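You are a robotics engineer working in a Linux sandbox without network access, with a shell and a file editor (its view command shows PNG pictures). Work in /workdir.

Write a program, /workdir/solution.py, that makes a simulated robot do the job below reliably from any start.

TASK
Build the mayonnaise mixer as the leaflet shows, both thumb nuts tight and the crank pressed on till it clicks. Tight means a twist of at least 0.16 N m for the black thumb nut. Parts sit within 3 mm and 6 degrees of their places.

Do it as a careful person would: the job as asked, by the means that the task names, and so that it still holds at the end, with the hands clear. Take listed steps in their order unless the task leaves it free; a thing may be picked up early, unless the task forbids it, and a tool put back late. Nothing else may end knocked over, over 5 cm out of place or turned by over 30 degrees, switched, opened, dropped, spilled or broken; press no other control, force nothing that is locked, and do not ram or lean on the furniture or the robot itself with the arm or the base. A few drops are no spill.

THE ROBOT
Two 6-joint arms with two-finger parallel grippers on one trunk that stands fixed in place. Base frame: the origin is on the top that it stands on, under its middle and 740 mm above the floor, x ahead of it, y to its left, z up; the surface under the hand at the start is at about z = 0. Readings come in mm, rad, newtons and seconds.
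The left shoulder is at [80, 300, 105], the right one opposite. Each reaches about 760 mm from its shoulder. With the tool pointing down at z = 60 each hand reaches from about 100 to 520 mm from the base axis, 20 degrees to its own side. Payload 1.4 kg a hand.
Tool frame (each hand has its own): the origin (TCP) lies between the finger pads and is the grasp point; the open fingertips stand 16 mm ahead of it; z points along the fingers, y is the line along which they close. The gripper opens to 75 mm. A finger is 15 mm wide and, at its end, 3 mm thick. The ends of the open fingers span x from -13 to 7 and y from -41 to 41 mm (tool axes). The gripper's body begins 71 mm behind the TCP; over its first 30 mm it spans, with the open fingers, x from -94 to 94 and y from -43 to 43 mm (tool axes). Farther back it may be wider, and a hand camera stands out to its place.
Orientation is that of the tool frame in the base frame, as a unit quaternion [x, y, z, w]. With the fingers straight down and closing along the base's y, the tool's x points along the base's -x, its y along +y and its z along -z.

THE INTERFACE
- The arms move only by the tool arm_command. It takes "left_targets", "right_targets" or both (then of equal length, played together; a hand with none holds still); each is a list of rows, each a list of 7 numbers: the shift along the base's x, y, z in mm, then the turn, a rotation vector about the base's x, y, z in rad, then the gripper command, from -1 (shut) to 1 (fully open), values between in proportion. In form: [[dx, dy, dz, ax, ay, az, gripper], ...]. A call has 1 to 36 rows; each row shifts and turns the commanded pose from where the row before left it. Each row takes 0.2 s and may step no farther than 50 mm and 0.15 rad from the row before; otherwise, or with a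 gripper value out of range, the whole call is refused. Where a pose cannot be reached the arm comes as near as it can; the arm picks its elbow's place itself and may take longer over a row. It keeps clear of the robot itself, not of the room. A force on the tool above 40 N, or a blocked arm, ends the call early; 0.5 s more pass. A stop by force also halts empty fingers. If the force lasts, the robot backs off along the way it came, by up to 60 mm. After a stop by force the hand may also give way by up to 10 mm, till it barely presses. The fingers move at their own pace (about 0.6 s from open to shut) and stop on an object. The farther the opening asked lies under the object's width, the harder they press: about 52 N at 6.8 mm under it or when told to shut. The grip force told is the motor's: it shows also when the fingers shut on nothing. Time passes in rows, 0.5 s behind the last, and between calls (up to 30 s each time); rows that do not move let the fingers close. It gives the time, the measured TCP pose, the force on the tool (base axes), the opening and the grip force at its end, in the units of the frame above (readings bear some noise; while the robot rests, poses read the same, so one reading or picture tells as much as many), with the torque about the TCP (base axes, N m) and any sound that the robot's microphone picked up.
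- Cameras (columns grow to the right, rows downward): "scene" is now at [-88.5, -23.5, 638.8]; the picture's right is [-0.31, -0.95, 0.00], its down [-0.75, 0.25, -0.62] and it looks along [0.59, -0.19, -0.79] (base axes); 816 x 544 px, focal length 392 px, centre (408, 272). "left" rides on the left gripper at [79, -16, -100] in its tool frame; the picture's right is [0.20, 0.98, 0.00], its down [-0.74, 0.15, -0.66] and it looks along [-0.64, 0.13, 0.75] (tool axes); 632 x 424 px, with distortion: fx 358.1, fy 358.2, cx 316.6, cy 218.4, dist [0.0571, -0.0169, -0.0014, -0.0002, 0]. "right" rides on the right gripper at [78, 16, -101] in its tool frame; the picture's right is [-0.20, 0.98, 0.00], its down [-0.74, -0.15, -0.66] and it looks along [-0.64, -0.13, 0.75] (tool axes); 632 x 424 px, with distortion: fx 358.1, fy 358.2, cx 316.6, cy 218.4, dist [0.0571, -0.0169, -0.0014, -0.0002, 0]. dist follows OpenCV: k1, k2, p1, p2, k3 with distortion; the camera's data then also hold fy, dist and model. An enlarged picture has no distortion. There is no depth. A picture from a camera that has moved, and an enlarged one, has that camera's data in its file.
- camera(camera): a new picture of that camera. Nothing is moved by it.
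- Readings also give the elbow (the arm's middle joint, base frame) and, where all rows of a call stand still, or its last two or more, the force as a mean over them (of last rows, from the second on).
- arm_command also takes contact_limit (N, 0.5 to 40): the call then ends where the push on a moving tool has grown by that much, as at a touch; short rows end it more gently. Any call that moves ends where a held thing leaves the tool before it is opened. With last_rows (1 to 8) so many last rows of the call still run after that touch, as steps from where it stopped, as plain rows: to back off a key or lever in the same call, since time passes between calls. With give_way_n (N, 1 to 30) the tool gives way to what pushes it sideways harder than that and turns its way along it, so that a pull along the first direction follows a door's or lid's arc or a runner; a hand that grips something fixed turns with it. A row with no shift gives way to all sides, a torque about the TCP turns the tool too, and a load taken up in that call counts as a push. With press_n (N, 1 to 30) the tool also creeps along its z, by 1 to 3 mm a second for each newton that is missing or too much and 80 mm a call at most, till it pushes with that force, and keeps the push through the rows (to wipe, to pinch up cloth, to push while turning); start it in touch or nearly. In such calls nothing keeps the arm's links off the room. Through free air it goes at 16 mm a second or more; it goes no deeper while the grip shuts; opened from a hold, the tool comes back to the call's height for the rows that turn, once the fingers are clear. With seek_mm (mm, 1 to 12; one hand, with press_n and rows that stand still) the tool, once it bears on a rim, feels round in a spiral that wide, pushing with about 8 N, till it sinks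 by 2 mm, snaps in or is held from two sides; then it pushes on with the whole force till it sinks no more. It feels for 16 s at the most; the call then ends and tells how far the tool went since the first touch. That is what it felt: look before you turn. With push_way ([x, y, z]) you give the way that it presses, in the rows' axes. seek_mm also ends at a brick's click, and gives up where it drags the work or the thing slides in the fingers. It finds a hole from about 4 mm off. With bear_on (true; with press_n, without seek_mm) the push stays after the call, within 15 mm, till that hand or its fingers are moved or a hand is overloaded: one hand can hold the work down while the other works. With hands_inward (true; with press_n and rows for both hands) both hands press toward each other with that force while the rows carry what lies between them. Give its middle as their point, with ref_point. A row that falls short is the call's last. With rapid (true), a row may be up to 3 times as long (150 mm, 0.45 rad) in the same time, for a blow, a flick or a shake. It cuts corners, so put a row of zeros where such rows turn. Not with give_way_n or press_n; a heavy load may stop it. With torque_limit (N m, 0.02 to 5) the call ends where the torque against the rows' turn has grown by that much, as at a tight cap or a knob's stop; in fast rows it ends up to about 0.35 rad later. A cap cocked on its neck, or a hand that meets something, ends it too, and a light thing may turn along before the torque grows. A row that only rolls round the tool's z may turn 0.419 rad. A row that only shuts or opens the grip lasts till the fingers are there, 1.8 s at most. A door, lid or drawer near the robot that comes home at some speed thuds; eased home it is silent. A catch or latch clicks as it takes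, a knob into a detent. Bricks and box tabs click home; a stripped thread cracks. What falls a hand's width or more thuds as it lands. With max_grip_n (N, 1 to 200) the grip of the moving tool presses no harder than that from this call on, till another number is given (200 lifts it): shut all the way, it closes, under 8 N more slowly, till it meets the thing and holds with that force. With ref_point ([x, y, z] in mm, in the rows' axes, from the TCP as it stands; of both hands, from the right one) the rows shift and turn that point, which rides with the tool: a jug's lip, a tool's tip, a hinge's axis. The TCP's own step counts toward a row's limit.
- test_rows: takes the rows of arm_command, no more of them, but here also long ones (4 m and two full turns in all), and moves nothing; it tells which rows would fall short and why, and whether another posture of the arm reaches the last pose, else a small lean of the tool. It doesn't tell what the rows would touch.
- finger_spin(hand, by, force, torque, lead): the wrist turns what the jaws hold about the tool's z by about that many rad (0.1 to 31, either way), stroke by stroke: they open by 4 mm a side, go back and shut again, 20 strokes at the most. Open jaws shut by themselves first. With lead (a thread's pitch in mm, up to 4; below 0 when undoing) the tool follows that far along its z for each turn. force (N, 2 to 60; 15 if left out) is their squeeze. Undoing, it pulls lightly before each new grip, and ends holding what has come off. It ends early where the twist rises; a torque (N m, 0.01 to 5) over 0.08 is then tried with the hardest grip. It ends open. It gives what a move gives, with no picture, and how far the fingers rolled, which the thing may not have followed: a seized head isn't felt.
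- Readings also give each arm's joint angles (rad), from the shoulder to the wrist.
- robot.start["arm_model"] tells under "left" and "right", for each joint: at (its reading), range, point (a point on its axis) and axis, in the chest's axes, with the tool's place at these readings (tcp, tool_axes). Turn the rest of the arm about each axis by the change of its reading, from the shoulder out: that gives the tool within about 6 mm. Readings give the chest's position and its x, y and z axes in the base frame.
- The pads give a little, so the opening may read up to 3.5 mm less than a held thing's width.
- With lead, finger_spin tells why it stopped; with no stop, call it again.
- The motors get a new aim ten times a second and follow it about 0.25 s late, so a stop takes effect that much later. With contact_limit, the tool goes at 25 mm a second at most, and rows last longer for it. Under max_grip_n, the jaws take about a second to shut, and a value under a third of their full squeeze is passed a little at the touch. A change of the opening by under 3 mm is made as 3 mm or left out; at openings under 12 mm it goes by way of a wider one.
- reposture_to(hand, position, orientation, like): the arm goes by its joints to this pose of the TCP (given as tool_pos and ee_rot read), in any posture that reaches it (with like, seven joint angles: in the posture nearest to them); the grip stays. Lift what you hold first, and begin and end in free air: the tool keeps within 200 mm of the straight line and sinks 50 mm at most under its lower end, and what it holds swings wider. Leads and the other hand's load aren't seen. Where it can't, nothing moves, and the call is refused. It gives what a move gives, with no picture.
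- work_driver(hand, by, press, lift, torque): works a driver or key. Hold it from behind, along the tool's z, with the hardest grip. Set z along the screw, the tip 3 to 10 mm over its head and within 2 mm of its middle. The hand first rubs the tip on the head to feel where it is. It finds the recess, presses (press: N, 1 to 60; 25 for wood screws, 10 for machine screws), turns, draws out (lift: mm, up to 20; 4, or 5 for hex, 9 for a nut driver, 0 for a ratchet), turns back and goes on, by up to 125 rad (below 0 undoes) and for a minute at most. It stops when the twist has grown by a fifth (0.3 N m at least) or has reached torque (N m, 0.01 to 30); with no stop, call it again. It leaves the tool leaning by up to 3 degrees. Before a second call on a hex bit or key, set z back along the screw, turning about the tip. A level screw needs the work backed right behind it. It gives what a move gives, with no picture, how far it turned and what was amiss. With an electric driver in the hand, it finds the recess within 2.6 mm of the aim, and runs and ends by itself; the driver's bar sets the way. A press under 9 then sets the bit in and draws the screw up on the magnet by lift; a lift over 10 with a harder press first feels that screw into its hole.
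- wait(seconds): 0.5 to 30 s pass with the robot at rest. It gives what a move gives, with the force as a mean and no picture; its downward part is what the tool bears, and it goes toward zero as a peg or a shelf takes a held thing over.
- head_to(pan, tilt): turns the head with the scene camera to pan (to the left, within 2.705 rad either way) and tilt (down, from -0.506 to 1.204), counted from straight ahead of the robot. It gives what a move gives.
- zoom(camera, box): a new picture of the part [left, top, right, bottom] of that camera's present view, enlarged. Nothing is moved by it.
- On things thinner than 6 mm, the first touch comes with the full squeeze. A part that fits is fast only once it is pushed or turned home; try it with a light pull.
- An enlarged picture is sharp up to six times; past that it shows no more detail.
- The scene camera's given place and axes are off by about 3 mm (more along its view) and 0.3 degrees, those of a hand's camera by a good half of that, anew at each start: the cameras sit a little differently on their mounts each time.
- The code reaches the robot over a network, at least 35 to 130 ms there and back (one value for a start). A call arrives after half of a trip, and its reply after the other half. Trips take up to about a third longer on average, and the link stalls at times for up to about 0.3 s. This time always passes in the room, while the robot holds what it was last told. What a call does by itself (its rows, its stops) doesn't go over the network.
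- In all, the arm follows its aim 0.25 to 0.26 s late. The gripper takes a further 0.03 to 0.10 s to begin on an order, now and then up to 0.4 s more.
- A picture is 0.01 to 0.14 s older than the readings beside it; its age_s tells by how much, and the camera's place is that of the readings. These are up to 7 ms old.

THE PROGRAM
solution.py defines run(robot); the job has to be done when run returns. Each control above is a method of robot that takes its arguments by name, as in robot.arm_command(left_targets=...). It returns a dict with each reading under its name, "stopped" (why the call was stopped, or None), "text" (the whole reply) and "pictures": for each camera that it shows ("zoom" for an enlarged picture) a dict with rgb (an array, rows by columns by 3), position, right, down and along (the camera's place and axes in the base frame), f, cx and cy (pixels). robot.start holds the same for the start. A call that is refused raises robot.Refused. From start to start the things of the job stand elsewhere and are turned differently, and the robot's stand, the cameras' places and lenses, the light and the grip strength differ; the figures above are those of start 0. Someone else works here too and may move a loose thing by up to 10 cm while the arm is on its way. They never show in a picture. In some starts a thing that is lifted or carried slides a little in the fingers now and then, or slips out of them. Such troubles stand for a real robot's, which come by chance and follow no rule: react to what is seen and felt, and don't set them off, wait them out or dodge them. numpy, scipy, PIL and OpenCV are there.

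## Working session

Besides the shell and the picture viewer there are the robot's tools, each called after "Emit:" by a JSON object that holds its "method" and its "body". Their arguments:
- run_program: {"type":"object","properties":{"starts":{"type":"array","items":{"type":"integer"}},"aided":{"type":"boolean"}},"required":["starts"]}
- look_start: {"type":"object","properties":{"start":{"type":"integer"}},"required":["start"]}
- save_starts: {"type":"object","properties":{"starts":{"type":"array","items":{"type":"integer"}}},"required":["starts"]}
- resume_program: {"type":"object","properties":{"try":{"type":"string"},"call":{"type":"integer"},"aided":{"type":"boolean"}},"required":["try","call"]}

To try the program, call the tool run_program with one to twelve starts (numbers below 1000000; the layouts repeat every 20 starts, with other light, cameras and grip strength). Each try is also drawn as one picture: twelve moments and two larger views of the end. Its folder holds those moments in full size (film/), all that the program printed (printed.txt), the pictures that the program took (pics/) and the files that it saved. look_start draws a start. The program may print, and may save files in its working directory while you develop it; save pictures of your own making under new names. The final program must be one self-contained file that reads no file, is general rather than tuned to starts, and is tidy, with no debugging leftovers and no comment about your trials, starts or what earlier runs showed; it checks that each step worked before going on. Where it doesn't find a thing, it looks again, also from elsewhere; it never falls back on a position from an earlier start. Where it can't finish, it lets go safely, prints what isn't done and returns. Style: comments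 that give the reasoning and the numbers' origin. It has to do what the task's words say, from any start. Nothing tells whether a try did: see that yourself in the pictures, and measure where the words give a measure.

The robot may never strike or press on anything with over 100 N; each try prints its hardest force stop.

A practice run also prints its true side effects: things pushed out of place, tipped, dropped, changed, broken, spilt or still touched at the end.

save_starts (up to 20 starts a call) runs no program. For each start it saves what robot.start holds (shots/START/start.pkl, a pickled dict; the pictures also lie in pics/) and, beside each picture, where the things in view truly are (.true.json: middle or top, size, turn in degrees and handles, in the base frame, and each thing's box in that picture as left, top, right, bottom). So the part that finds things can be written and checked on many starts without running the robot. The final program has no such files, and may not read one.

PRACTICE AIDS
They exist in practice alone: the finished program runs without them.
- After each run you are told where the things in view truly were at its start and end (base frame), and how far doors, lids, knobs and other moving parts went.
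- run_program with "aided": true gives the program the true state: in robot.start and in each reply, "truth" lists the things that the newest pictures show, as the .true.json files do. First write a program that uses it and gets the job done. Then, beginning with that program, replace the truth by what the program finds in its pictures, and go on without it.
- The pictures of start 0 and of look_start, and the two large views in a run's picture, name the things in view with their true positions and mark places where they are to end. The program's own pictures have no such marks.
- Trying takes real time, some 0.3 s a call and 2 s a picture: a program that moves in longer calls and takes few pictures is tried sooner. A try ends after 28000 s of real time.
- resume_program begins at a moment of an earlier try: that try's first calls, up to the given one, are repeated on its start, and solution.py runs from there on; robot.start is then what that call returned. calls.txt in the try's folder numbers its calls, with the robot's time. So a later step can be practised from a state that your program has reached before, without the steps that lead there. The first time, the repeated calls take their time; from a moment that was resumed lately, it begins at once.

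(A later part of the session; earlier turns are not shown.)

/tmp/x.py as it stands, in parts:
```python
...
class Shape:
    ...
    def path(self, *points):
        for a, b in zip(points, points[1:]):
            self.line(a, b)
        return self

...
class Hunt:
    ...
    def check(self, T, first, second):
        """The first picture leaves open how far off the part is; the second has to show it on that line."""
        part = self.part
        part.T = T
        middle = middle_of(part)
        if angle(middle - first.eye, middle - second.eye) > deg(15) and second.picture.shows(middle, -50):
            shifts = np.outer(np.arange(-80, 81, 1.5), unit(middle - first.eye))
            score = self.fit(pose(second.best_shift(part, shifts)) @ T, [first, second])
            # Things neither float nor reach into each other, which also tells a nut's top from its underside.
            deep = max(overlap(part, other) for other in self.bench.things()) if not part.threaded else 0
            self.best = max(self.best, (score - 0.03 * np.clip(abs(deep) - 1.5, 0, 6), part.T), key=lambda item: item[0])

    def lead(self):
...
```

```bash
cd /workdir; cat dev/p6_find.py; cat /tmp/mock.py; cat /tmp/mock3.py; cat /tmp/tsurvey.py
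```

```text
from p5_arm import *  #DEV


# ------------------------------------------------------------------ finding things in a picture

# Each colour against the board's grey, on the log scale: brightness, red less green, green less blue.
TINTS = {"green": (-0.07, -0.28, 0.18), "brass": (-0.33, 0.26, 0.72), "red": (-0.2, 0.9, 0.03),
         "black": (-0.6, 0.03, -0.03), "cream": (0.35, 0.08, 0.07), "steel": (0.5, 0.05, -0.01)}
SURE = 0.68         # a thing is there if it shows this much of what it should; clutter gives up to 0.6


def likeness(colours, grey, tint):
    """How well (0..1) these colours go with the tint; strong colours may stray farther."""
    r, g, b = np.moveaxis(colours - grey, -1, 0)
    light, warm, yellow = TINTS[tint]
    spread = 0.06 + 0.3 * np.hypot(warm, yellow)
    return np.exp(-0.5 * (((r + g + b) / 3 - light) ** 2 / 0.3 ** 2
                          + ((r - g - warm) ** 2 + (g - b - yellow) ** 2) / spread ** 2))


def paste(tiles):
    """One picture of the enlarged parts of one view."""
    centres = np.array([(tile["cx"], tile["cy"]) for tile in tiles])
    centre = centres.max(0)
    size = np.ceil(centre - centres.min(0)).astype(int) + tiles[0]["rgb"].shape[1::-1]
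    rgb = np.zeros((size[1], size[0], 3), np.uint8)
    for tile, shift in zip(tiles, centre - centres):
        cv2.warpAffine(tile["rgb"], np.c_[np.eye(2), shift], tuple(size), rgb, cv2.INTER_LINEAR, cv2.BORDER_TRANSPARENT)
    return dict(tiles[0], rgb=rgb, cx=centre[0], cy=centre[1])


def middle_of(body):
    return apply(body.T, body.shape.middle)


def lowest(shape, T):
    return apply(T, shape.skin)[:, 2].min()


def resting(shape, R, middle, level):
    """The pose with these axes whose middle is over that point and whose lowest point is at that level."""
    T = pose(np.r_[middle[:2], 0] - R @ shape.middle, R)
    return pose(Z * (level - lowest(shape, T))) @ T


def distinct(kind, found):
    """The poses out of these (score, pose), the best first, without those that are much like a better one."""
    seen = []
    for _, T in sorted(found, key=lambda item: -item[0]):
        # Where its middle is, and where the ends of 30 mm long axes are; a round part has only one that matters.
        marks = np.r_[apply(T, kind.shape.middle), 30 * T[:3, 2], 30 * T[:3, 0] * (not kind.spins)]
        if not seen or norm(seen - marks, axis=1).min() > 12:
            seen.append(marks)
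            yield T


class Search:
    """Looks for things in one picture, leaving out the edges of those that are known already."""

    def __init__(self, picture, known, grey=None):
        self.picture, self.known, self.grey, self.eye = picture, list(known), grey, picture.camera.T[:3, 3]
        self.unexplained = np.ones(picture.size[::-1], np.uint8)
        self.cache = {}
        for body in known:
            self.explain(body)

    def explain(self, body):
        if body not in self.known:
            self.known.append(body)
        edges = visible_edges(body, self.picture, self.known, 1)
        for u, v in self.picture.project(apply(body.T, edges[:, :3])):
            cv2.circle(self.unexplained, (int(u), int(v)), 3, 0, -1)
        self.cache = {key: maps for key, maps in self.cache.items() if key[1]}

    def maps(self, shrink, tint=None):
        if (shrink, tint) not in self.cache:
            edges = self.picture.edge_maps(shrink)
            small = [cv2.resize(image, edges.shape[:0:-1], interpolation=cv2.INTER_AREA)
                     for image in (self.picture.log, self.unexplained.astype(np.float32))]
            self.cache[shrink, tint] = likeness(small[0], self.grey, tint)[None] if tint else edges * small[1]
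        return self.cache[shrink, tint]

    def shrink(self, point, grain):
        return int(np.clip(round(grain / max(self.picture.pixel(point), 0.1)), 1, 12))

    def coloured(self, point, reach, tint):
        """Is there any of that colour within reach (mm) of the point?"""
        u, v = self.picture.project(point) / 4
        r = reach / self.picture.pixel(point) / 4
        window = self.maps(4, tint)[0, max(int(v - r), 0):max(int(v + r), 0), max(int(u - r), 0):max(int(u + r), 0)]
        return (window > 0.5).sum() > 8

    def shifted(self, shape, T, reach, grain, tint=None):
        """The best place for the shape within reach (mm) of T, at the same height, and its score.
        grain is about the size (mm) of the smallest detail that counts."""
        picture, probe = self.picture, Body("", shape, T)
        middle = middle_of(probe)
        shrink = self.shrink(middle, grain)
        edges = visible_edges(probe, picture, [], 2.5 * shrink, -np.inf)
        if len(edges) < 12:
            return -1, T
        points, steps = apply(T, edges[:, :3]), int(reach / picture.pixel(middle) / shrink) + 1
        score = slide(self.maps(shrink), (picture.project(points) + 0.5) / shrink - 0.5,
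                      way_of(picture.normals(points, edges[:, 3:] @ T[:3, :3].T)), steps)
        if tint:
            uv = (picture.project(apply(T, tint[1])) + 0.5) / shrink - 0.5
            score *= 0.3 + 0.7 * slide(self.maps(shrink, tint[0]), uv, np.zeros(len(uv), int), steps)
        v, u = np.unravel_index(score.argmax(), score.shape)
        ray = picture.ray(picture.project(middle) + shrink * (np.array([u, v]) - steps))
        return score[v, u], pose(self.eye + ray * (middle[2] - self.eye[2]) / ray[2] - middle) @ T

    def tumbled(self, kind, middles):
        """The likeliest poses of a part that may lie anyhow within 8 degrees of view of one of these points.
        Axes are drawn at random, about 12 degrees apart, and then again round the best ones."""
        shape, rng = kind.shape, np.random.default_rng(0)

        def tried(R, middle, reach, coarse):
            score, T = self.shifted(shape, pose(middle - R @ shape.middle, R), reach, coarse * kind.grain, kind.tint)
            # Seen edge on, a part would match any long line, so the more of it shows, the more it counts.
            outline = cv2.convexHull(self.picture.project(apply(T, shape.skin)).astype(np.float32))
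            return score * np.sqrt(cv2.contourArea(outline)) * self.picture.pixel(apply(T, shape.middle)), T

        found = [tried(R, middle, 0.14 * norm(middle - self.eye), 2) for middle in middles
                 for R in Rotation.from_quat(rng.normal(size=(300 if kind.spins else 2000, 4))).as_matrix()]
        for count, spread, coarse in ((60, 0.15, 1.4), (25, 0.06, 1)):
            found = [tried(rot(rng.normal(0, spread, 3)) @ T[:3, :3], apply(T, shape.middle), 10, coarse)
                     for T in itertools.islice(distinct(kind, found), count) for _ in range(25)]
        return itertools.islice(distinct(kind, found), 12)

    def best_shift(self, body, shifts):
        """The one of these shifts at which the body's edges lie best on the picture's."""
        picture, shrink = self.picture, self.shrink(middle_of(body), 2 * body.kind.grain)
        edges = visible_edges(body, picture, [], 2 * shrink, -np.inf)
        points, maps = apply(body.T, edges[:, :3]), self.maps(shrink)
        layers = way_of(picture.normals(points, edges[:, 3:] @ body.T[:3, :3].T))
        u, v = ((picture.project(points + shifts[:, None]) + 0.5) // shrink).astype(int).transpose(2, 0, 1)
        inside = picture.shows(points + shifts[:, None], shrink + 1)
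        return shifts[(inside * maps[layers, v * inside, u * inside]).sum(1).argmax()]

    def support(self, body):
        """The share of the body's edges that are in the picture and belong to nothing else. It is taken
        in the direction where it is worst, as one long line would match half of any thin thing."""
        match = Match(body, self.picture, self.known, 3)
        if len(match.edges) < 12:
            return 0
        fresh = self.picture.sample(self.unexplained, match.uv) > 0
        normals, sure = match.normals[fresh], match.misses(0.8)[2][fresh]
        share = eigvalsh((normals.T * sure) @ normals, normals.T @ normals + 2 * np.eye(2))[0]
        in_view = fresh.sum() / len(visible_edges(body, self.picture, [], border=-np.inf))
        tint = body.kind.tint
        colour = 1 if not tint else likeness(self.picture.sample(
            self.picture.log, self.picture.project(apply(body.T, tint[1]))), self.grey, tint[0]).mean()
        return share / body.kind.plain * min(1, 2 * in_view) * min(1, 0.5 + colour)


def rests(kind, tilts):
    """The axes with which a part of that kind can lie at these tilts."""
    return [rot(Z * yaw) @ rot(X * deg(tilt)) for tilt in tilts
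            for yaw in (kind.yaws if tilt % 180 == 0 or len(kind.yaws) > 3 else np.arange(48) * np.pi / 24)]


def line_up_teeth(part, pictures, blockers):
    """Turn a gear about its axis to where its teeth lie best on those in the pictures."""
    if part.kind.teeth:
        start, tried = part.local, []
        for yaw in np.arange(-3, 3) * np.pi / 3 / part.kind.teeth:
            part.local = start @ turn(Z * yaw)
            matches = [Match(part, picture, blockers, 3) for picture in pictures]
            tried.append((sum(m.found() for m in matches if len(m.edges)), -abs(yaw), yaw))
        part.local = start @ turn(Z * max(tried)[2])


def doubt_at_rest(part):
    """How unsure the pose of a loose part is: one that stands has no choice of height and tilt."""
    if abs(part.T[2, 2]) > 0.995:
        return loose(3, 0.7, z=0.4, yaw=4)
    return loose(3, 6 if part.kind.leans else 3, z=1, yaw=5)


def overlap(a, b):
    """How deep (mm) two bodies reach into each other."""
    return max(-one.shape.distance(apply(inv(one.T) @ other.T, other.shape.skin)).min()
               for one, other in ((a, b), (b, a)))
"""kinematic mock: mock.py 'range(20)' seed [v]"""
import sys,io,contextlib,traceback; sys.path.insert(0,'/tmp')
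from tplan import *
import p9_job, p5_arm, p7_bench
from p9_job import *
p9_job.checkpoint=lambda *a:None; p5_arm.trace=lambda *a:None
np.set_printoptions(linewidth=200,suppress=True,precision=2)
class Fake:
    class Refused(Exception): pass
    def __init__(s,start): s.start=start; s.r={k:v for k,v in start.items() if k!='pictures'}; s.t=0; s.n=0; s.worst={}; s.width=0
    def arm_command(s,right_targets,**o):
        job=s.job; arm=job.arm; s.n+=1; qs=[]
        for row in right_targets:
            assert norm(row[:3])<=50 and norm(row[3:6])<=.15 and -1<=row[6]<=1,row
            s.cmd=moved(s.cmd,np.array(row[:6])); q=inverse(s.cmd,SHOULDERS['right']); assert np.isfinite(q).all(); qs.append(q)
        s.t+=.2*len(right_targets)+.6
        op=(row[6]+1)*37.5
        if op<1: op=s.width-.7
        if o.get('push'): pass
        skip=[job.current] if job.current else []
        g=np.array(gaps(job,arm,np.array(qs)+arm.offset,max(op,arm.opening),skip))[:2].min(1)
        where=[f.name for f in traceback.extract_stack() if f.filename.endswith('p9_job.py')][2:4]
        if g.min()<-.5 and 'lower' not in where: key=(job.current.name if job.current else '',*where); s.worst[key]=np.minimum(s.worst.get(key,99),g).round(1)
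        r=dict(s.r); r['right_joint angles']=np.insert(q,2,0); r['right_opening']=op; r['stopped']=None; r['time_s']=s.t; r['right_ft_force']=[0,0,0]
        down=job.current and job.current.height<.1 and op<30
        r['right_torque']=[0,0,.4 if down else 0]
        if 'torque_limit' in o and down: r['stopped']='torque'
        return r
    def reposture_to(s,**k): return s.arm_command([[0,0,0,0,0,0,2*s.job.arm.asked/75-1]])
class MJob(Job):
    current=None
    def seen(s,b,unseen=0): return 1
    def look(s,subjects=(),point=None,guess=None):
        s.robot.pics+=1+2*(point is not None); rng=s.rng
        s.arm.offset=s.off0+deg(rng.normal(0,[.1,.1,.1,.4,.3,.3])); s.arm.place_tool()
        for p in subjects:
            if p is s.arm.held and not getattr(p,'shook',0): p.T=moved(p.T,np.r_[rng.normal(0,.7,3),deg(rng.normal(0,1,3))]); p.shook=1
            if guess and p in guess: p.T=guess[p]
    def take(s,part,grasp,width): s.robot.width=width; part.shook=0; s.moves+=1; super().take(part,grasp,width)
    def set_down(s,part,stop):
        super().set_down(part,stop); part.T=moved(part.T,np.r_[s.rng.normal(0,2,2),0,0,0,deg(s.rng.normal(0,3))])
    def press_home(s,c): c.fast=True; s.arm.follow(s.arm.line(up(-c.height)@s.arm.tool.T))
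    def see_let_go(s,p): p.T=s.over_seat(p,6*(p.kind is KINDS['nut']))[0]@turn(-X*0); p.T=p.place@up(p.height)@turn(Z*rotvec(inv(p.place)@p.T)[2]); s.robot.pics+=3
    def take_stock(s,w): s.travel(PARK)
    def build_in(s,p):
        s.current=p; s.moves=0; t=time.time()
        try: super().build_in(p)
        except Upset as e: s.log.append(f'!{p.name}: {e} ({[f.name for f in traceback.extract_tb(e.__traceback__)][2:5]})'); raise
        if s.moves>1: s.log.append(f'{p.name} x{s.moves}')
        if time.time()-t>20: s.log.append(f'[{p.name} {time.time()-t:.0f}s]')
def go(s,seed,v=False,off=None):
    w=world(s); r=Fake(w.robot.start); job=MJob(r); r.job=job; r.pics=0; job.rng=rng=np.random.default_rng(seed*100+s); job.log=[]
    for a,b in ((job.board,w.board),(job.stand,w.stand),(job.leaflet,w.leaflet)): a.T=b.T
    job.fixtures=[job.stand,job.foot,job.board,job.rack,job.leaflet,job.rests,job.room]
    for a,b in zip(job.parts,w.parts):
        a.T,a.known=b.T,b.known
    for p in job.parts:
        if not p.known: p.T=pose((500,-560,12)); p.known=True
    job.off0=job.arm.offset=deg(rng.uniform(-1,1,6)*[.7,.7,.7,5,5,5]) if off is None else deg(np.array(off))
    job.arm.lags[:]=0; job.arm.place_tool(); r.cmd=links(job.arm.read,SHOULDERS['right'])[3]
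    job.watcher.read=WATCH; job.watcher.opening=3; job.watcher.place_tool()
    t=time.time()
    with contextlib.redirect_stdout(sys.stdout if v else io.StringIO()):
        try: job.travel(PARK); job.build(); job.withdraw()
        except Upset as e: job.log.append(str(e))
        except Exception: job.log.append(traceback.format_exc())
    print(s,np.degrees(job.off0[3:]).round(1),'OK' if all(p.done for p in job.parts) else 'FAILED',f'sim {r.t:.0f} calls {r.n} pics {r.pics} cpu {time.time()-t:.0f}','; '.join(job.log),{k:list(map(float,g)) for k,g in r.worst.items()},flush=True)
if __name__=='__main__':
    for s in eval(sys.argv[1]): go(s,int(sys.argv[2]),'v' in sys.argv[3:],eval(sys.argv[3]) if sys.argv[3:] and sys.argv[3]!='v' else None)
"""fallen parts: mock3.py 'names' n seed"""
from mock import *
import mock
TILTS={'jar':[90],'bridge':[180,-130,0],'left beater':[88],'left small gear':[180,90,0],'large gear':[118,0],'strap':[0],'left thumb nut':[180,90,0],'crank':[89,-89,0,165],'funnel':[72,180],'drip pin':[86]}
p9_job.TRIES=2
def build(s):
    i=[p.name for p in s.parts].index(NAME); part=s.parts[i]; home=part.T
    for p in s.parts[:i]: p.T=p.place; p.attach(p.bearer); p.done=True
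    rng=s.rng; tilt=TILTS[NAME][K%len(TILTS[NAME])]
    while True:
        c=(home[:3,3]+part.place[:3,3])/2+rng.normal(0,90,3); level=BOARD_TOP*s.over_board(c)
        part.T=resting(part.shape,rot(Z*(rng.uniform(0,7) if part.shape.radius<100 else rng.normal(-1.57,.3)+np.pi*rng.integers(2)))@rot(X*deg(tilt)),c,level)
        if all(overlap(part,o)<.5 for o in s.things() if o is not part) and 150<c[0]<560 and (level==0 or s.over_board(c,8)): break
    part.came_from=[home]; s.log.append(f'{NAME} t{tilt} at {c[:2].round()}')
    try: s.see_to(part)
    finally: s.ok=part.done
    for p in s.parts: p.done=True
MJob.build=build
old=MJob.set_down
def set_down(s,part,stop):
    s.log.append('->[%d %d t%d]'%(*stop[:2,3],np.degrees(angle(stop[:3,2],Z)))); old(s,part,stop)
MJob.set_down=set_down
for NAME in [n for n in TILTS if any(k in n for k in sys.argv[1].split(','))]:
    for K in range(int(sys.argv[2])): go((K*7+int(sys.argv[3]))%20,int(sys.argv[3])+K)
"""re-run find_parts on recorded surveys; compare with the truth"""
import sys; sys.path.insert(0,'/workdir/dev')
from vl import *
import io,contextlib,time,re
for run in sys.argv[1:]:
    d,allb,bodies,arms,pics=load(run,1)
    r=R(); r.start=pickle.load(open('/workdir/shots/0/start.pkl','rb')); b=Job(r)
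    for x in (b.board,b.stand,b.leaflet): x.T=d['bodies'][x.name]
    b.fixtures=[b.stand,b.foot,b.board,b.rack,b.leaflet,b.rests,b.room]; b.blockers=lambda:b.things()+arms
    o=io.StringIO(); t=time.time()
    with contextlib.redirect_stdout(o): b.find_parts(pics[0])
    tr=pickle.load(open(f'/workdir/runs/{run}/truth.pkl','rb')); T=[x for n in sorted(tr) if n<20 for x in tr[n]]
    errs={p.name:round(min(norm(middle_of(p)-x['centre']) for x in T if p.name.split()[-1] in x['name']),1) for p in b.parts if p.known}
    print(run[-3:],'%.0fs'%(time.time()-t),'missing',[p.name for p in b.parts if not p.known],'far',{k:float(v) for k,v in errs.items() if v>8},' '.join(re.sub(r'\s+',' ',l)[6:] for l in o.getvalue().splitlines() if 'gear' in l),flush=True)
```

```bash
cd /workdir; export OMP_NUM_THREADS=1; (time python /tmp/mock.py 'range(10)' 1 > /tmp/m_a.txt 2>&1) 2>&1 | grep real & (time python /tmp/mock.py 'range(10,20)' 1 > /tmp/m_b.txt 2>&1) 2>&1 | grep real; wait; tail -n 40 /tmp/m_a.txt /tmp/m_b.txt | cut -c1-220
```

```text
real	6m21.967s
real	6m32.136s
==> /tmp/m_a.txt <==
0 [-4.6  4.7  1. ] OK sim 1145 calls 594 pics 293 cpu 45 right beater x2; crank x3; [crank 31s] {}
1 [ 0.9 -2.1  4.2] OK sim 1074 calls 537 pics 275 cpu 28 crank x2 {('bridge', 'build_in', 'put_in'): [-0.8, 21.9], ('strap', 'build_in', 'put_in'): [-4.2, 17.7]}
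2 [-2.   1.8 -0.4] OK sim 1089 calls 555 pics 272 cpu 66 crank x3; [crank 55s] {('bridge', 'build_in', 'put_in'): [-2.2, 12.9], ('strap', 'build_in', 'put_in'): [-0.8, 44.4]}
3 [ 3.6  3.6 -4. ] OK sim 1042 calls 517 pics 257 cpu 22 crank x2 {('strap', 'build_in', 'put_in'): [-3.5, 28.2]}
4 [-3.7 -1.2  2.5] OK sim 1062 calls 542 pics 269 cpu 22 crank x2 {}
5 [ 0.1 -1.  -2.9] OK sim 1058 calls 535 pics 266 cpu 20 crank x2 {('strap', 'build_in', 'put_in'): [-3.5, 21.0]}
6 [-0.4  4.6 -3.6] OK sim 1070 calls 552 pics 269 cpu 28 crank x2 {('jar', 'build_in', 'put_in'): [-1.5, 15.1], ('strap', 'build_in', 'put_in'): [-2.3, 20.6]}
7 [ 2.3 -0.1 -4.2] OK sim 1074 calls 540 pics 266 cpu 68 crank x3; [crank 56s] {('strap', 'build_in', 'put_in'): [-2.8, 24.5]}
8 [-1.5 -2.6 -4.2] OK sim 1069 calls 541 pics 254 cpu 17 crank x2 {}
9 [-1.7  1.  -3.1] OK sim 1113 calls 580 pics 270 cpu 65 crank x3; [crank 53s] {}

==> /tmp/m_b.txt <==
10 [ 0.  -2.6  3.8] OK sim 1068 calls 548 pics 281 cpu 29 crank x2 {}
11 [ 1.6  2.7 -3.9] OK sim 1097 calls 551 pics 275 cpu 49 crank x3; [crank 38s] {('strap', 'build_in', 'put_in'): [-3.9, 21.7]}
12 [-4.8 -4.2 -0. ] OK sim 1067 calls 541 pics 245 cpu 21 crank x2 {}
13 [ 1.1 -0.4  5. ] OK sim 1060 calls 536 pics 272 cpu 27 crank x2 {('strap', 'build_in', 'put_in'): [-1.6, 23.3]}
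14 [2.  1.1 1.5] OK sim 1048 calls 526 pics 263 cpu 18 crank x2 {}
15 [ 3.2 -5.  -3.8] OK sim 1057 calls 529 pics 269 cpu 22 crank x2 {}
16 [4.5 0.1 1. ] OK sim 1077 calls 536 pics 272 cpu 67 crank x3; [crank 56s] {('strap', 'build_in', 'put_in'): [-0.8, 42.1]}
17 [-1.4  0.1 -2. ] OK sim 1096 calls 564 pics 275 cpu 67 crank x3; [crank 55s] {}
18 [-2.8  0.3 -4.6] OK sim 1123 calls 577 pics 281 cpu 70 crank x3; [crank 57s] {('strap', 'build_in', 'put_in'): [4.4, -1.7]}
19 [-3.6  2.6 -4.8] OK sim 1063 calls 541 pics 269 cpu 23 crank x2 {}
```

```bash
cd /workdir; export OMP_NUM_THREADS=1; head -12 /tmp/tplan.py; mkdir -p /tmp/v2m; sed 's#/workdir/dev#/tmp/dev_backup_2#' /tmp/tplan.py > /tmp/v2m/tplan.py; sed "s#sys.path.insert(0,'/tmp')#sys.path.insert(0,'/tmp/v2m')#" /tmp/mock.py > /tmp/v2m/mock.py; (python /tmp/v2m/mock.py '[0,1,2,3,5,7]' 1 > /tmp/m_a.txt 2>&1) & (python /tmp/v2m/mock.py '[9,11,16,17,18]' 1 > /tmp/m_b.txt 2>&1); wait; tail -n 40 /tmp/m_a.txt /tmp/m_b.txt | cut -c1-220; grep -n "def choose_grasp" -A75 /tmp/dev_backup_2/p8_plan.py | head -130
```

```text
import sys; sys.path.insert(0,'/workdir/dev')
from dbg import *
from p8_plan import *
import time,json,glob
class R: pass
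NAMES={'mixer jar':'jar','wire beater':'beater','oil funnel':'funnel','drip pin':'pin','gear strap':'strap','black thumb nut':'nut','mixer bridge':'bridge','small gear':'small gear','large gear':'large gear','mixer crank':'crank'}
def world(s):
    r=R(); r.start=pickle.load(open(f'shots/{s}/start.pkl','rb')); b=Bench(r); dx=-50*(s==9)
    b.board.T=pose((385+dx,-255,0)); b.stand.T=pose((305+dx,-255,12),rot(-Z*np.pi/2)); b.leaflet.T=pose((562+dx,-255,4),rot(Y*.509))
    b.fixtures=[b.stand,b.foot,b.board,b.rack,b.leaflet,b.rests,b.room]
    T={}
    for f in glob.glob(f'shots/{s}/pics/*.true.json'):
==> /tmp/m_a.txt <==
0 [-4.6  4.7  1. ] OK sim 1143 calls 590 pics 293 cpu 27 right beater x2; crank x3 {}
1 [ 0.9 -2.1  4.2] OK sim 1065 calls 536 pics 275 cpu 15 crank x2 {('strap', 'build_in', 'put_in'): [-4.2, 17.7]}
2 [-2.   1.8 -0.4] OK sim 1085 calls 556 pics 266 cpu 27 crank x3 {('bridge', 'build_in', 'put_in'): [-2.2, 12.9], ('strap', 'build_in', 'put_in'): [-0.7, 44.4]}
3 [ 3.6  3.6 -4. ] OK sim 1041 calls 516 pics 257 cpu 16 crank x2 {('strap', 'build_in', 'put_in'): [-3.5, 28.2]}
5 [ 0.1 -1.  -2.9] OK sim 1064 calls 537 pics 266 cpu 15 crank x2 {('strap', 'build_in', 'put_in'): [-3.7, 21.3]}
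7 [ 2.3 -0.1 -4.2] OK sim 1075 calls 541 pics 266 cpu 35 crank x3; [crank 24s] {('strap', 'build_in', 'put_in'): [-2.8, 24.5]}

==> /tmp/m_b.txt <==
9 [-1.7  1.  -3.1] OK sim 1109 calls 579 pics 270 cpu 34 crank x3; [crank 24s] {}
11 [ 1.6  2.7 -3.9] OK sim 1091 calls 546 pics 272 cpu 29 crank x3 {('strap', 'build_in', 'put_in'): [-1.8, 25.6]}
16 [4.5 0.1 1. ] OK sim 1078 calls 537 pics 272 cpu 32 crank x3; [crank 22s] {('strap', 'build_in', 'put_in'): [-0.8, 42.1]}
17 [-1.4  0.1 -2. ] OK sim 1097 calls 564 pics 275 cpu 38 crank x3; [crank 27s] {}
18 [-2.8  0.3 -4.6] OK sim 1115 calls 576 pics 281 cpu 39 crank x3; [crank 27s] {('strap', 'build_in', 'put_in'): [4.4, -1.7]}
179:def choose_grasp(bench, part, care, goals, after, height, spares):
180-    """The best grasp that takes the part from where it is to one of the goals, coming from that
181-    height above it; after is what each goal costs later on. Gives (cost, grasp, width, goal) or None."""
182-    poses, widths, costs = grasps(part.kind, spares)
183-    arm = bench.arm
184-    picks = way_in(part.T @ poses, lift_for(bench, part))
185-    # Cheap tests first: the hand has to come from above, and the joints have to reach.
186-    chosen = np.flatnonzero(picks[:, 0, 2, 2] < -0.3)
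187-    chosen = chosen[arm.room(arm.inverse(picks[chosen])).min(1) > joint_room(care)]
188-    ends = goals @ poses[chosen, None]
189-    chosen = chosen[(arm.room(arm.inverse(np.stack([ends, up(height) @ ends]))).min(0) > joint_room(care)).any(1)]
190-    if not len(chosen):
191-        return None
192-    costs = costs[chosen] + strain(bench, picks[chosen, :4], widths[chosen] + 2 * SIDE_GAP, care=care)
193-    for tool in part.failed:
194-        costs += 0.7 * (norm(rotvec(picks[chosen, 0, :3, :3] @ tool[:3, :3].T), axis=1) < 0.4)
195-    best = np.inf, None, None, None
196-    for cost, i in sorted(zip(costs, chosen)):
197-        if cost + np.min(after) >= best[0] - 0.15:
198-            break
199-        cost += strain(bench, picks[i, None, [0, 4, 5]].swapaxes(0, 1), widths[i, None], [part], care)[0]
200-        if np.isfinite(cost):
201-            total = cost + after + place_costs(bench, part, goals, poses[i], widths[i], height, care)
202-            best = min(best, (total.min(), poses[i], widths[i], goals[total.argmin()]), key=lambda plan: plan[0])
203-    return best if np.isfinite(best[0]) else None
204-
205-
206-def free_spots(bench, part):
207-    """Places on the board with room for the part and the hand round it, the best first."""
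208-    spots = apply(bench.board.T, [(x, y, BOARD_TOP + 5) for x in range(-160, 161, 20) for y in range(-340, 341, 20)])
209-    spots = spots[bench.over_board(spots, part.shape.radius + 10)]
210-    others = [body for body in bench.things() if body not in (part, bench.board, bench.room)]
211-    room = np.min([body.shape.distance(apply(inv(body.T), spots + Z * z)) - z / 2
212-                   for body in others for z in (0, 40, 80)], 0) - part.shape.radius
213-    # The wrist has the most freedom some 370 mm from the shoulder.
214-    merit = room.clip(None, 60) - 0.2 * abs(norm((spots - bench.arm.base)[:, :2], axis=1) - 370)
215-    best = []
216-    for i in np.argsort(-merit):
217-        if room[i] > 5 and all(norm(spots[i] - other) > 90 for other in best):
218-            best.append(spots[i])
219-    return best[:3]
220-
221-
222-def place_aside(bench, part):
223-    """Where to put down a part that can't be built in as it is held: back where it lay, or else on a
224-    free spot, just as it hangs. If it has slid in the fingers, it may have to drop the last bit.
225-    Gives None if there is no such place."""
226-    back = [part.came_from @ turn(Z * yaw) for yaw in (ROUND if part.kind.spins else [0])]
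227-    others = [resting(part.shape, rot(Z * yaw) @ part.T[:3, :3], spot, BOARD_TOP)
228-              for spot in free_spots(bench, part) for yaw in ROUND]
229-    for drop, stops in itertools.product((0, 3, 7), filter(None, (back, others))):
230-        stops = up(drop) @ np.array(stops)
231-        height = lift_for(bench, Body("", part.shape, stops[0]))
232-        costs = place_costs(bench, part, stops, inv(part.local), bench.arm.grip, height, care=0)
233-        if np.isfinite(costs.min()):
234-            return stops[costs.argmin()]
235-
236-
237-def settled(part, T):
238-    """How a part that is let go in that pose comes to rest. If it leans only a little, it tips back onto
239-    its underside; the crank, which is the one to be stood up so, would topple at about 34 degrees."""
240-    back = swing(T[:3, 2], Z)
241-    if norm(back) > deg(18):
242-        return T
243-    return resting(part.shape, rot(back) @ T[:3, :3], apply(T, part.shape.middle), lowest(part.shape, T))
244-
245-
246-def plan_move(bench, part, care):
247-    """The next move of the part: (grasp, width, stop). Where no grasp serves both for taking it and
248-    for building it in, it is first put down at a stop on the board, turned another way; else stop is None.
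249-    Gives None if there is no such move."""
250-    start, last = part.T, (*part.goals(), part.kind.guides[0] + ABOVE, False)
251-    plan = choose_grasp(bench, part, care, *last)
252-    if plan:
253-        return *plan[1:3], None
254-    for spot in free_spots(bench, part):
```

```bash
cd /workdir; export OMP_NUM_THREADS=1; ls -d runs/03[013]_* | tr '\n' ' '; ls runs/031_start144 | head -20; (python /tmp/tsurvey.py $(cd runs; ls -d 033_* | tr '\n' ' ') > /tmp/m_a.txt 2>&1) & (python /tmp/tsurvey.py $(cd runs; ls -d 031_* 030_* | head -12 | tr '\n' ' ') > /tmp/m_b.txt 2>&1); wait; cut -c1-260 /tmp/m_a.txt /tmp/m_b.txt
```

```text
runs/030_start120 runs/030_start121 runs/030_start122 runs/030_start123 runs/030_start128 runs/030_start130 runs/030_start132 runs/030_start133 runs/030_start134 runs/030_start135 runs/030_start136 runs/030_start137 runs/031_start138 runs/031_start139 runs/031_start142 runs/031_start143 runs/031_start144 runs/031_start145 runs/031_start146 runs/031_start147 runs/031_start149 runs/031_start151 runs/031_start158 runs/031_start159 runs/033_start312 runs/033_start313 runs/033_start314 runs/033_start315 runs/033_start316 runs/033_start317 runs/033_start318 runs/033_start319 runs/033_start320 runs/033_start321 runs/033_start322 runs/033_start323 calls.pkl
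calls.txt
film
film.png
log.txt
looks
pics
printed.txt
solution.py
truth.pkl
312 25s missing [] far {}  gear 0.99 [ 363. -484. 41.] 0 True small gear 0.97 [ 278. -516. 20.] 0 True  small gear 0.94 [ 267. -414. 20.] 0 True
313 25s missing [] far {}  gear 1.0 [ 343. -495. 41.] 0 True small gear 0.94 [ 169. -432. 8.] 0 True  small gear 0.91 [ 252. -460. 20.] 0 True
314 27s missing ['right thumb nut'] far {}  gear 1.04 [ 355. -440. 41.] 0 True small gear 0.99 [ 205. -451. 8.] 0 True  small gear 0.91 [ 284. -540. 20.] 0 True
315 28s missing ['right thumb nut'] far {}  gear 1.03 [ 392. -436. 41.] 0 True small gear 1.06 [ 210. -425. 15.] 25 True  small gear 0.99 [ 263. -542. 20.] 0 True
316 25s missing [] far {}  gear 1.04 [ 344. -470. 41.] 0 True small gear 0.98 [ 177. -411. 8.] 1 True  small gear 0.94 [ 248. -451. 20.] 0 True
317 26s missing [] far {}  gear 0.94 [ 406. -434. 41.] 1 True small gear 0.92 [ 244. -433. 20.] 0 True  small gear 0.88 [ 255. -522. 20.] 0 True
318 25s missing [] far {}  gear 1.03 [ 367. -455. 41.] 1 True small gear 1.01 [ 202. -448. 8.] 0 True  small gear 0.94 [ 277. -466. 20.] 0 True
319 23s missing [] far {}  gear 1.05 [ 352. -489. 41.] 0 True small gear 1.07 [ 236. -412. 20.] 0 True  small gear 1.02 [ 180. -447. 8.] 0 True
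320 39s missing [] far {}  gear 0.99 [ 394. -437. 41.] 0 True small gear 0.99 [ 284. -546. 20.] 0 True  small gear 0.99 [ 179. -383. 8.] 0 True
321 25s missing [] far {'crank': 8.8}  gear 1.02 [ 348. -440. 41.] 0 True small gear 1.0 [ 206. -450. 14.] 22 True  small gear 0.92 [ 269. -416. 20.] 0 True
322 24s missing ['right small gear'] far {}  gear 1.01 [ 353. -460. 41.] 1 True small gear 0.94 [ 196. -396. 8.] 0 True
323 24s missing [] far {}  gear 1.02 [ 501. -407. 41.] 1 True small gear 0.98 [ 275. -443. 20.] 0 True  small gear 0.98 [ 197. -404. 8.] 0 True
120 40s missing [] far {}  gear 0.98 [ 395. -432. 41.] 1 True small gear 0.97 [ 179. -378. 8.] 1 True  small gear 0.87 [ 284. -541. 20.] 0 True
121 27s missing [] far {}  gear 0.99 [ 350. -441. 41.] 0 True small gear 0.97 [ 207. -452. 14.] 22 True  small gear 0.92 [ 270. -417. 20.] 0 True
122 27s missing ['right small gear'] far {}  gear 0.97 [ 355. -462. 41.] 1 True small gear 0.93 [ 198. -399. 8.] 0 True
123 27s missing [] far {}  gear 1.01 [ 493. -407. 41.] 1 True small gear 0.98 [ 267. -441. 20.] 0 True  small gear 0.98 [ 190. -402. 8.] 0 True
128 25s missing [] far {}  gear 1.02 [ 376. -449. 41.] 0 True small gear 1.08 [ 216. -409. 18.] 40 True  small gear 0.91 [ 303. -482. 20.] 0 True
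130 27s missing [] far {}  gear 1.02 [ 353. -439. 41.] 1 True small gear 0.98 [ 207. -463. 8.] 0 True  small gear 0.96 [ 188. -384. 8.] 0 True
132 24s missing ['right thumb nut'] far {}  gear 0.99 [ 364. -487. 41.] 1 True small gear 0.93 [ 269. -418. 20.] 0 True  small gear 0.91 [ 279. -519. 20.] 0 True
133 24s missing [] far {}  gear 1.0 [ 347. -500. 41.] 0 True small gear 0.95 [ 173. -437. 8.] 0 True  small gear 0.92 [ 256. -465. 20.] 0 True
134 25s missing ['right thumb nut'] far {}  gear 0.99 [ 355. -438. 41.] 1 True small gear 0.94 [ 205. -448. 8.] 0 True  small gear 0.87 [ 284. -537. 20.] 0 True
135 25s missing [] far {}  gear 0.96 [ 397. -432. 41.] 0 True small gear 1.0 [ 215. -422. 15.] 25 True  small gear 0.89 [ 268. -539. 20.] 0 True
136 24s missing [] far {}  gear 0.96 [ 347. -473. 41.] 1 True small gear 0.96 [ 180. -413. 8.] 0 True  small gear 0.96 [ 251. -454. 20.] 0 True
137 24s missing [] far {}  gear 1.0 [ 408. -430. 41.] 1 True small gear 1.0 [ 247. -430. 20.] 0 True  small gear 0.95 [ 258. -519. 20.] 0 True
```

```bash
cd /workdir; cat /tmp/drops.py; for d in runs/033_*; do echo "== $d"; grep -E "^(DROP|OK|FAILED)" $d/log.txt | cut -c1-70 | awk '{printf "%s | ", $0} END {print ""}' | sed 's/OK [a-z ]*:  | //g' | cut -c1-600; done
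```

```text
"""drops.py RUNPREFIX names -> sheet of landing places"""
import sys,glob,re,pickle,cv2,numpy as np,os
sys.path.insert(0,'/workdir/dev')
from vl import *
TN={'jar':'mixer jar','bridge':'mixer bridge','strap':'gear strap','funnel':'oil funnel','drip pin':'drip pin','crank':'mixer crank','thumb nut':'black thumb nut','small gear':'small gear','large gear':'large gear','beater':'wire beater'}
ims=[]
for d in sorted(glob.glob(f'/workdir/runs/{sys.argv[1]}_*')):
    L=open(d+'/log.txt').read().splitlines(); truth=pickle.load(open(d+'/truth.pkl','rb')); last=0; call=0
    for i,l in enumerate(L):
        m=re.match(r'\s+look (\d+)',l)
        if m: last=int(m.group(1))
        m=re.match(r'== .* call (\d+)',l)
        if m: call=int(m.group(1))
        m=re.match(r'DROP ([a-z ]+):',l)
        if m and any(k in m.group(1) for k in sys.argv[2].split(',')):
            kind=re.sub('left |right ','',m.group(1))
            n=min(int(os.path.basename(f)[:3]) for f in glob.glob(d+'/looks/*_stock.pkl') if int(os.path.basename(f)[:3])>last)
            c2=next((int(re.search(r'call (\d+)',x).group(1)) for x in L[i:] if x.startswith('== ')),10**6)
            ks=[k for k in sorted(truth) if k>call]; 
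            run=[k for k in ks if k+1 in truth and k+2 in truth and k+3 in truth and k+4 in truth][0]
            ts={tuple(t['centre']):t for k in range(run,run+12) for t in truth.get(k,[]) if t['name']==TN[kind]}
            ok=any(x.startswith('OK '+m.group(1)) for x in L[i:])
            print(d[-3:],m.group(1),'stock',n,'OK' if ok else 'FAIL',[(t['centre'],t['yaw'],t.get('tilt'),t['foot_top_z']) for t in ts.values()])
            if ok and 'all' not in sys.argv: continue
            dd,allb,bodies,arms,pics=load(os.path.basename(d),n); p=pics[0]
            c=next((t['centre'] for t in ts.values() if t['centre'][2]<150),allb['stand'].T[:3,3])
            u,v=p.project(np.array(c,float)).astype(int); h=int((150 if kind in('bridge','strap') else 90)/p.pixel(np.array(c,float)))
            im=np.pad(p.rgb,((h,h),(h,h),(0,0)))[v+h-int(h*.7):v+h+int(h*.7),u:u+2*h]
            ims.append(cv2.putText(cv2.resize(im,(460,322)),f'{d[-3:]} {kind} {n}',(5,20),0,.6,(255,255,0),2))
sheet(ims,'/tmp/s.jpg',4,None)
== runs/033_start312
DROP jar: row 4 from [464. -50. 184.] | DROP bridge: row 14 from [ 489. -298.  500.] | FAILED: the bridge can't be built in | 
== runs/033_start313
DROP strap: row 7 from [ 376. -250.  239.] | FAILED: the strap can't be built in | DROP crank: row 16 from [ 353. -277.  244.] | DROP funnel: row 8 from [ 444. -379.  232.] | DROP drip pin: row 13 from [ 452. -363.  247.] | 
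== runs/033_start314
DROP jar: row 13 from [ 365. -246.  217.] | DROP bridge: row 17 from [ 295. -256.  219.] | FAILED: the bridge can't be built in | 
== runs/033_start315
DROP strap: row 10 from [ 323. -256.  236.] | DROP left thumb nut: row 19 from [ 367. -248.  225.] | FAILED: the left thumb nut can't be built in | DROP right thumb nut: row 6 from [ 333. -509.  159.] | FAILED: the right thumb nut can't be built in | DROP crank: row 21 from [ 338. -291.  246.] | DROP funnel: row 14 from [ 370. -275.  267.] | DROP drip pin: row 9 from [ 444. -330.  243.] | 
== runs/033_start316
DROP jar: row 4 from [413. -60. 148.] | DROP bridge: row 23 from [ 291. -259.  220.] | FAILED: the bridge can't be built in | 
== runs/033_start317
DROP strap: row 7 from [ 410. -253.  166.] | DROP left thumb nut: row 22 from [ 371. -259.  216.] | DROP right thumb nut: row 21 from [ 300. -357.  215.] | DROP crank: row 8 from [ 349. -460.  260.] | DROP funnel: row 5 from [ 498. -488.  227.] | FAILED: the funnel can't be built in | 
== runs/033_start318
DROP jar: row 6 from [488. -74. 172.] | DROP bridge: row 18 from [ 291. -257.  221.] | FAILED: the bridge can't be built in | 
== runs/033_start319
DROP strap: row 18 from [ 305. -256.  230.] | FAILED: the strap can't be built in | DROP crank: row 8 from [ 413. -203.  213.] | DROP funnel: row 19 from [ 277. -241.  255.] | FAILED: the funnel can't be built in | 
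== runs/033_start320
DROP jar: row 9 from [ 373. -242.  211.] | DROP bridge: row 16 from [ 296. -261.  223.] | FAILED: the bridge can't be built in | 
== runs/033_start321
DROP strap: row 10 from [ 370. -260.  225.] | FAILED: the strap can't be built in | DROP crank: row 16 from [ 349. -291.  264.] | DROP funnel: row 6 from [ 446. -524.  157.] | DROP drip pin: row 20 from [ 266. -234.  274.] | FAILED: the drip pin can't be built in | 
== runs/033_start322
DROP jar: row 5 from [462. -43. 191.] | DROP bridge: row 7 from [ 402. -239.  245.] | FAILED: the bridge can't be built in | 
== runs/033_start323
DROP strap: row 18 from [ 311. -253.  235.] | FAILED: the strap can't be built in | DROP crank: row 9 from [ 447. -134.  150.] | DROP funnel: row 17 from [ 404. -329.  251.] | FAILED: the funnel can't be built in | 
```

```bash
cd /workdir; python - <<'E'
import sys; sys.path.insert(0,'/tmp')
from ed import *
import os; os.chdir('/tmp')
s=open('/workdir/dev/p7_bench.py').read()
a="""            self.best = max(self.best, (score - 0.03 * np.clip(abs(deep) - 1.5, 0, 6), part.T), key=lambda item: item[0])
"""
b="""            score -= 0.03 * np.clip(abs(deep) - 1.5, 0, 6)
            self.best = max(self.best, (score, part.T), key=lambda item: item[0])
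"""
assert a in s; open('/workdir/dev/p7_bench.py','w').write(s.replace(a,b))
E
python dev/build.py /tmp/x.py | head -3; rm -rf /tmp/dev_backup_3; cp -r dev /tmp/dev_backup_3; cp dev/run_drop.py solution.py
```

```text
unused: []
undefined: set()
2474 lines; over 120: []
```

Emit:
{"method": "run_program", "body": {"starts": [312,313,314,315], "aided": true}}

```text
start 312: the program ran to its end; ended at 374 s after 203 calls; force stops 0; side effects: none; picture: runs/034_start312/film.png
truly, at the start (base frame, mm): mixer jar middle [488.0, 15.0, 65.0], turned -89.0 degrees; mixer bridge middle [499.0, -231.0, 26.0], turned -93.0 degrees; wire beater middle [360.0, -76.0, 76.0], turned 98.0 degrees; small gear middle [270.0, -415.0, 19.0], turned -90.0 degrees; wire beater middle [293.0, -5.0, 76.0], turned 71.0 degrees; small gear middle [281.0, -517.0, 19.0], turned -155.0 degrees; large gear middle [366.0, -485.0, 41.0], turned -162.0 degrees; gear strap middle [425.0, -245.0, 23.0], turned -90.0 degrees; oil funnel middle [500.0, -555.0, 49.0], turned -90.0 degrees; drip pin middle [500.0, -480.0, 50.0], turned -90.0 degrees; black thumb nut middle [216.0, -404.0, 13.0], turned 99.0 degrees; black thumb nut middle [362.0, -405.0, 20.0], turned -79.0 degrees; mixer crank middle [424.0, -391.0, 23.0], turned -161.0 degrees; red napkin middle [481.0, 226.0, 18.0], its own corners [[499.0, 219.0, 8.0], [533.0, 145.0, 10.0], [459.0, 111.0, 1.0], [379.0, 328.0, 1.0]], 33% lying open; blue peg tin middle [270.0, 290.0, 15.0], turned -90.0 degrees; clothes peg middle [260.0, 195.0, 6.0], turned -90.0 degrees
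truly, at the end (base frame, mm): mixer jar middle [306.0, -235.0, 79.0], turned -108.0 degrees; mixer bridge middle [540.0, -235.0, 23.0], turned -106.0 degrees; wire beater middle [360.0, -76.0, 76.0], turned 98.0 degrees; small gear middle [270.0, -415.0, 19.0], turned -90.0 degrees; wire beater middle [293.0, -5.0, 76.0], turned 71.0 degrees; small gear middle [281.0, -517.0, 19.0], turned -155.0 degrees; large gear middle [366.0, -485.0, 41.0], turned -162.0 degrees; gear strap middle [425.0, -245.0, 23.0], turned -90.0 degrees; oil funnel middle [500.0, -555.0, 49.0], turned -90.0 degrees; drip pin middle [500.0, -480.0, 50.0], turned -90.0 degrees; black thumb nut middle [216.0, -404.0, 13.0], turned 99.0 degrees; black thumb nut middle [362.0, -405.0, 20.0], turned -79.0 degrees; mixer crank middle [424.0, -391.0, 23.0], turned -161.0 degrees; red napkin middle [481.0, 226.0, 18.0], its own corners [[499.0, 219.0, 8.0], [533.0, 145.0, 10.0], [459.0, 111.0, 1.0], [379.0, 328.0, 1.0]], 33% lying open; blue peg tin middle [270.0, 290.0, 15.0], turned -90.0 degrees; clothes peg middle [260.0, 195.0, 6.0], turned -90.0 degrees
FAILED: the bridge can't be built in;

start 313: the program ran to its end; ended at 2229 s after 923 calls; force stops 0; side effects: none; picture: runs/034_start313/film.png
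truly, at the start (base frame, mm): mixer jar middle [455.0, 0.0, 65.0], turned -90.0 degrees; mixer bridge middle [499.0, -245.0, 26.0], turned -90.0 degrees; wire beater middle [345.0, 54.0, 76.0], turned 28.0 degrees; small gear middle [174.0, -436.0, 7.0], turned 37.0 degrees; wire beater middle [354.0, -20.0, 76.0], turned 153.0 degrees; small gear middle [257.0, -464.0, 19.0], turned 4.0 degrees; large gear middle [348.0, -499.0, 41.0], turned 89.0 degrees; gear strap middle [425.0, -245.0, 23.0], turned -90.0 degrees; oil funnel middle [470.0, -543.0, 49.0], turned 53.0 degrees; drip pin middle [500.0, -480.0, 50.0], turned -90.0 degrees; black thumb nut middle [270.0, -555.0, 20.0], turned -90.0 degrees; black thumb nut middle [475.0, -386.0, 20.0], turned -27.0 degrees; mixer crank middle [438.0, -450.0, 23.0], turned -109.0 degrees; red napkin middle [481.0, 226.0, 18.0], its own corners [[499.0, 219.0, 8.0], [533.0, 145.0, 10.0], [459.0, 111.0, 1.0], [379.0, 328.0, 1.0]], 33% lying open; blue peg tin middle [270.0, 290.0, 15.0], turned -90.0 degrees; clothes peg middle [260.0, 195.0, 6.0], turned -90.0 degrees
truly, at the end (base frame, mm): mixer jar middle [304.0, -235.0, 79.0], turned -93.0 degrees; mixer bridge middle [294.0, -255.0, 154.0], turned -90.0 degrees; wire beater middle [305.0, -216.0, 104.0], turned -14.0 degrees; small gear middle [305.0, -216.0, 159.0], turned 128.0 degrees; wire beater middle [305.0, -254.0, 104.0], turned 118.0 degrees; small gear middle [305.0, -253.0, 159.0], turned 56.0 degrees; large gear middle [304.0, -303.0, 180.0], turned 118.0 degrees; gear strap middle [391.0, -258.0, 19.0], turned -85.0 degrees; oil funnel middle [267.0, -235.0, 179.0], turned 16.0 degrees; drip pin middle [267.0, -235.0, 203.0], turned -106.0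 degrees; black thumb nut middle [270.0, -555.0, 20.0], turned -90.0 degrees; black thumb nut middle [483.0, -392.0, 20.0], turned -82.0 degrees; mixer crank middle [304.0, -321.0, 215.0], turned -90.0 degrees; red napkin middle [481.0, 226.0, 18.0], its own corners [[499.0, 219.0, 8.0], [533.0, 145.0, 10.0], [459.0, 111.0, 1.0], [379.0, 328.0, 1.0]], 33% lying open; blue peg tin middle [270.0, 290.0, 15.0], turned -90.0 degrees; clothes peg middle [260.0, 195.0, 6.0], turned -90.0 degrees
FAILED: the strap can't be built in;

start 314: the program ran to its end; ended at 426 s after 202 calls; force stops 0; side effects: none; picture: runs/034_start314/film.png
truly, at the start (base frame, mm): mixer jar middle [440.0, 23.0, 65.0], turned 127.0 degrees; mixer bridge middle [499.0, -245.0, 26.0], turned -90.0 degrees; wire beater middle [323.0, 21.0, 76.0], turned 163.0 degrees; small gear middle [200.0, -450.0, 7.0], turned -160.0 degrees; wire beater middle [290.0, -40.0, 76.0], turned -90.0 degrees; small gear middle [279.0, -539.0, 19.0], turned -14.0 degrees; large gear middle [350.0, -440.0, 41.0], turned -90.0 degrees; gear strap middle [425.0, -245.0, 23.0], turned -90.0 degrees; oil funnel middle [406.0, -556.0, 49.0], turned -9.0 degrees; drip pin middle [500.0, -480.0, 50.0], turned -90.0 degrees; black thumb nut middle [258.0, -604.0, 12.0], turned -120.0 degrees; black thumb nut middle [328.0, -501.0, 20.0], turned 89.0 degrees; mixer crank middle [444.0, -408.0, 23.0], turned -113.0 degrees; red napkin middle [481.0, 226.0, 18.0], its own corners [[499.0, 219.0, 8.0], [533.0, 145.0, 10.0], [459.0, 111.0, 1.0], [379.0, 328.0, 1.0]], 33% lying open; blue peg tin middle [270.0, 290.0, 15.0], turned -90.0 degrees; clothes peg middle [260.0, 195.0, 6.0],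 turned -90.0 degrees
truly, at the end (base frame, mm): mixer jar middle [306.0, -234.0, 79.0], turned 29.0 degrees; mixer bridge middle [337.0, -250.0, 148.0], turned -95.0 degrees; wire beater middle [323.0, 21.0, 76.0], turned 163.0 degrees; small gear middle [200.0, -450.0, 7.0], turned -160.0 degrees; wire beater middle [290.0, -40.0, 76.0], turned -90.0 degrees; small gear middle [279.0, -539.0, 19.0], turned -14.0 degrees; large gear middle [350.0, -440.0, 41.0], turned -90.0 degrees; gear strap middle [425.0, -245.0, 23.0], turned -90.0 degrees; oil funnel middle [406.0, -556.0, 49.0], turned -9.0 degrees; drip pin middle [500.0, -480.0, 50.0], turned -90.0 degrees; black thumb nut middle [258.0, -604.0, 12.0], turned -120.0 degrees; black thumb nut middle [328.0, -501.0, 20.0], turned 89.0 degrees; mixer crank middle [444.0, -408.0, 23.0], turned -113.0 degrees; red napkin middle [481.0, 226.0, 18.0], its own corners [[499.0, 219.0, 8.0], [533.0, 145.0, 10.0], [459.0, 111.0, 1.0], [379.0, 328.0, 1.0]], 33% lying open; blue peg tin middle [270.0, 290.0, 15.0], turned -90.0 degrees; clothes peg middle [260.0, 195.0, 6.0], turned -90.0 degrees
FAILED: the bridge can't be built in;

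start 315: the program ran to its end; ended at 2428 s after 1300 calls; force stops 0; side effects: none; picture: runs/034_start315/film.png
truly, at the start (base frame, mm): mixer jar middle [415.0, -4.0, 65.0], turned -67.0 degrees; mixer bridge middle [499.0, -245.0, 26.0], turned -90.0 degrees; wire beater middle [290.0, 40.0, 76.0], turned -90.0 degrees; small gear middle [211.0, -424.0, 14.0], turned 71.0 degrees; wire beater middle [290.0, -40.0, 76.0], turned -90.0 degrees; small gear middle [264.0, -541.0, 19.0], turned -113.0 degrees; large gear middle [393.0, -435.0, 41.0], turned 79.0 degrees; gear strap middle [425.0, -245.0, 23.0], turned -90.0 degrees; oil funnel middle [513.0, -557.0, 49.0], turned -36.0 degrees; drip pin middle [500.0, -480.0, 50.0], turned -90.0 degrees; black thumb nut middle [272.0, -604.0, 12.0], turned -122.0 degrees; black thumb nut middle [337.0, -522.0, 20.0], turned 124.0 degrees; mixer crank middle [404.0, -514.0, 23.0], turned -20.0 degrees; red napkin middle [481.0, 226.0, 18.0], its own corners [[499.0, 219.0, 8.0], [533.0, 145.0, 10.0], [459.0, 111.0, 1.0], [379.0, 328.0, 1.0]], 33% lying open; blue peg tin middle [270.0, 290.0, 15.0], turned -90.0 degrees; clothes peg middle [260.0, 195.0, 6.0], turned -90.0 degrees
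truly, at the end (base frame, mm): mixer jar middle [304.0, -234.0, 79.0], turned -104.0 degrees; mixer bridge middle [294.0, -255.0, 154.0], turned -90.0 degrees; wire beater middle [305.0, -254.0, 104.0], turned -139.0 degrees; small gear middle [305.0, -216.0, 159.0], turned -37.0 degrees; wire beater middle [305.0, -216.0, 104.0], turned -117.0 degrees; small gear middle [304.0, -254.0, 159.0], turned -44.0 degrees; large gear middle [305.0, -303.0, 180.0], turned 75.0 degrees; gear strap middle [305.0, -255.0, 171.0], turned -90.0 degrees; oil funnel middle [268.0, -235.0, 179.0], turned -89.0 degrees; drip pin middle [266.0, -236.0, 203.0], turned 160.0 degrees; black thumb nut middle [342.0, -516.0, 20.0], turned 67.0 degrees; black thumb nut middle [306.0, -160.0, 182.0], turned -56.0 degrees; mixer crank middle [303.0, -321.0, 215.0], turned -93.0 degrees; red napkin middle [481.0, 226.0, 18.0], its own corners [[499.0, 219.0, 8.0], [533.0, 145.0, 10.0], [459.0, 111.0, 1.0], [379.0, 328.0, 1.0]], 33% lying open; blue peg tin middle [270.0, 290.0, 15.0], turned -90.0 degrees; clothes peg middle [260.0, 195.0, 6.0], turned -90.0 degrees
FAILED: the left thumb nut can't be built in; FAILED: the right thumb nut can't be built in;
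```

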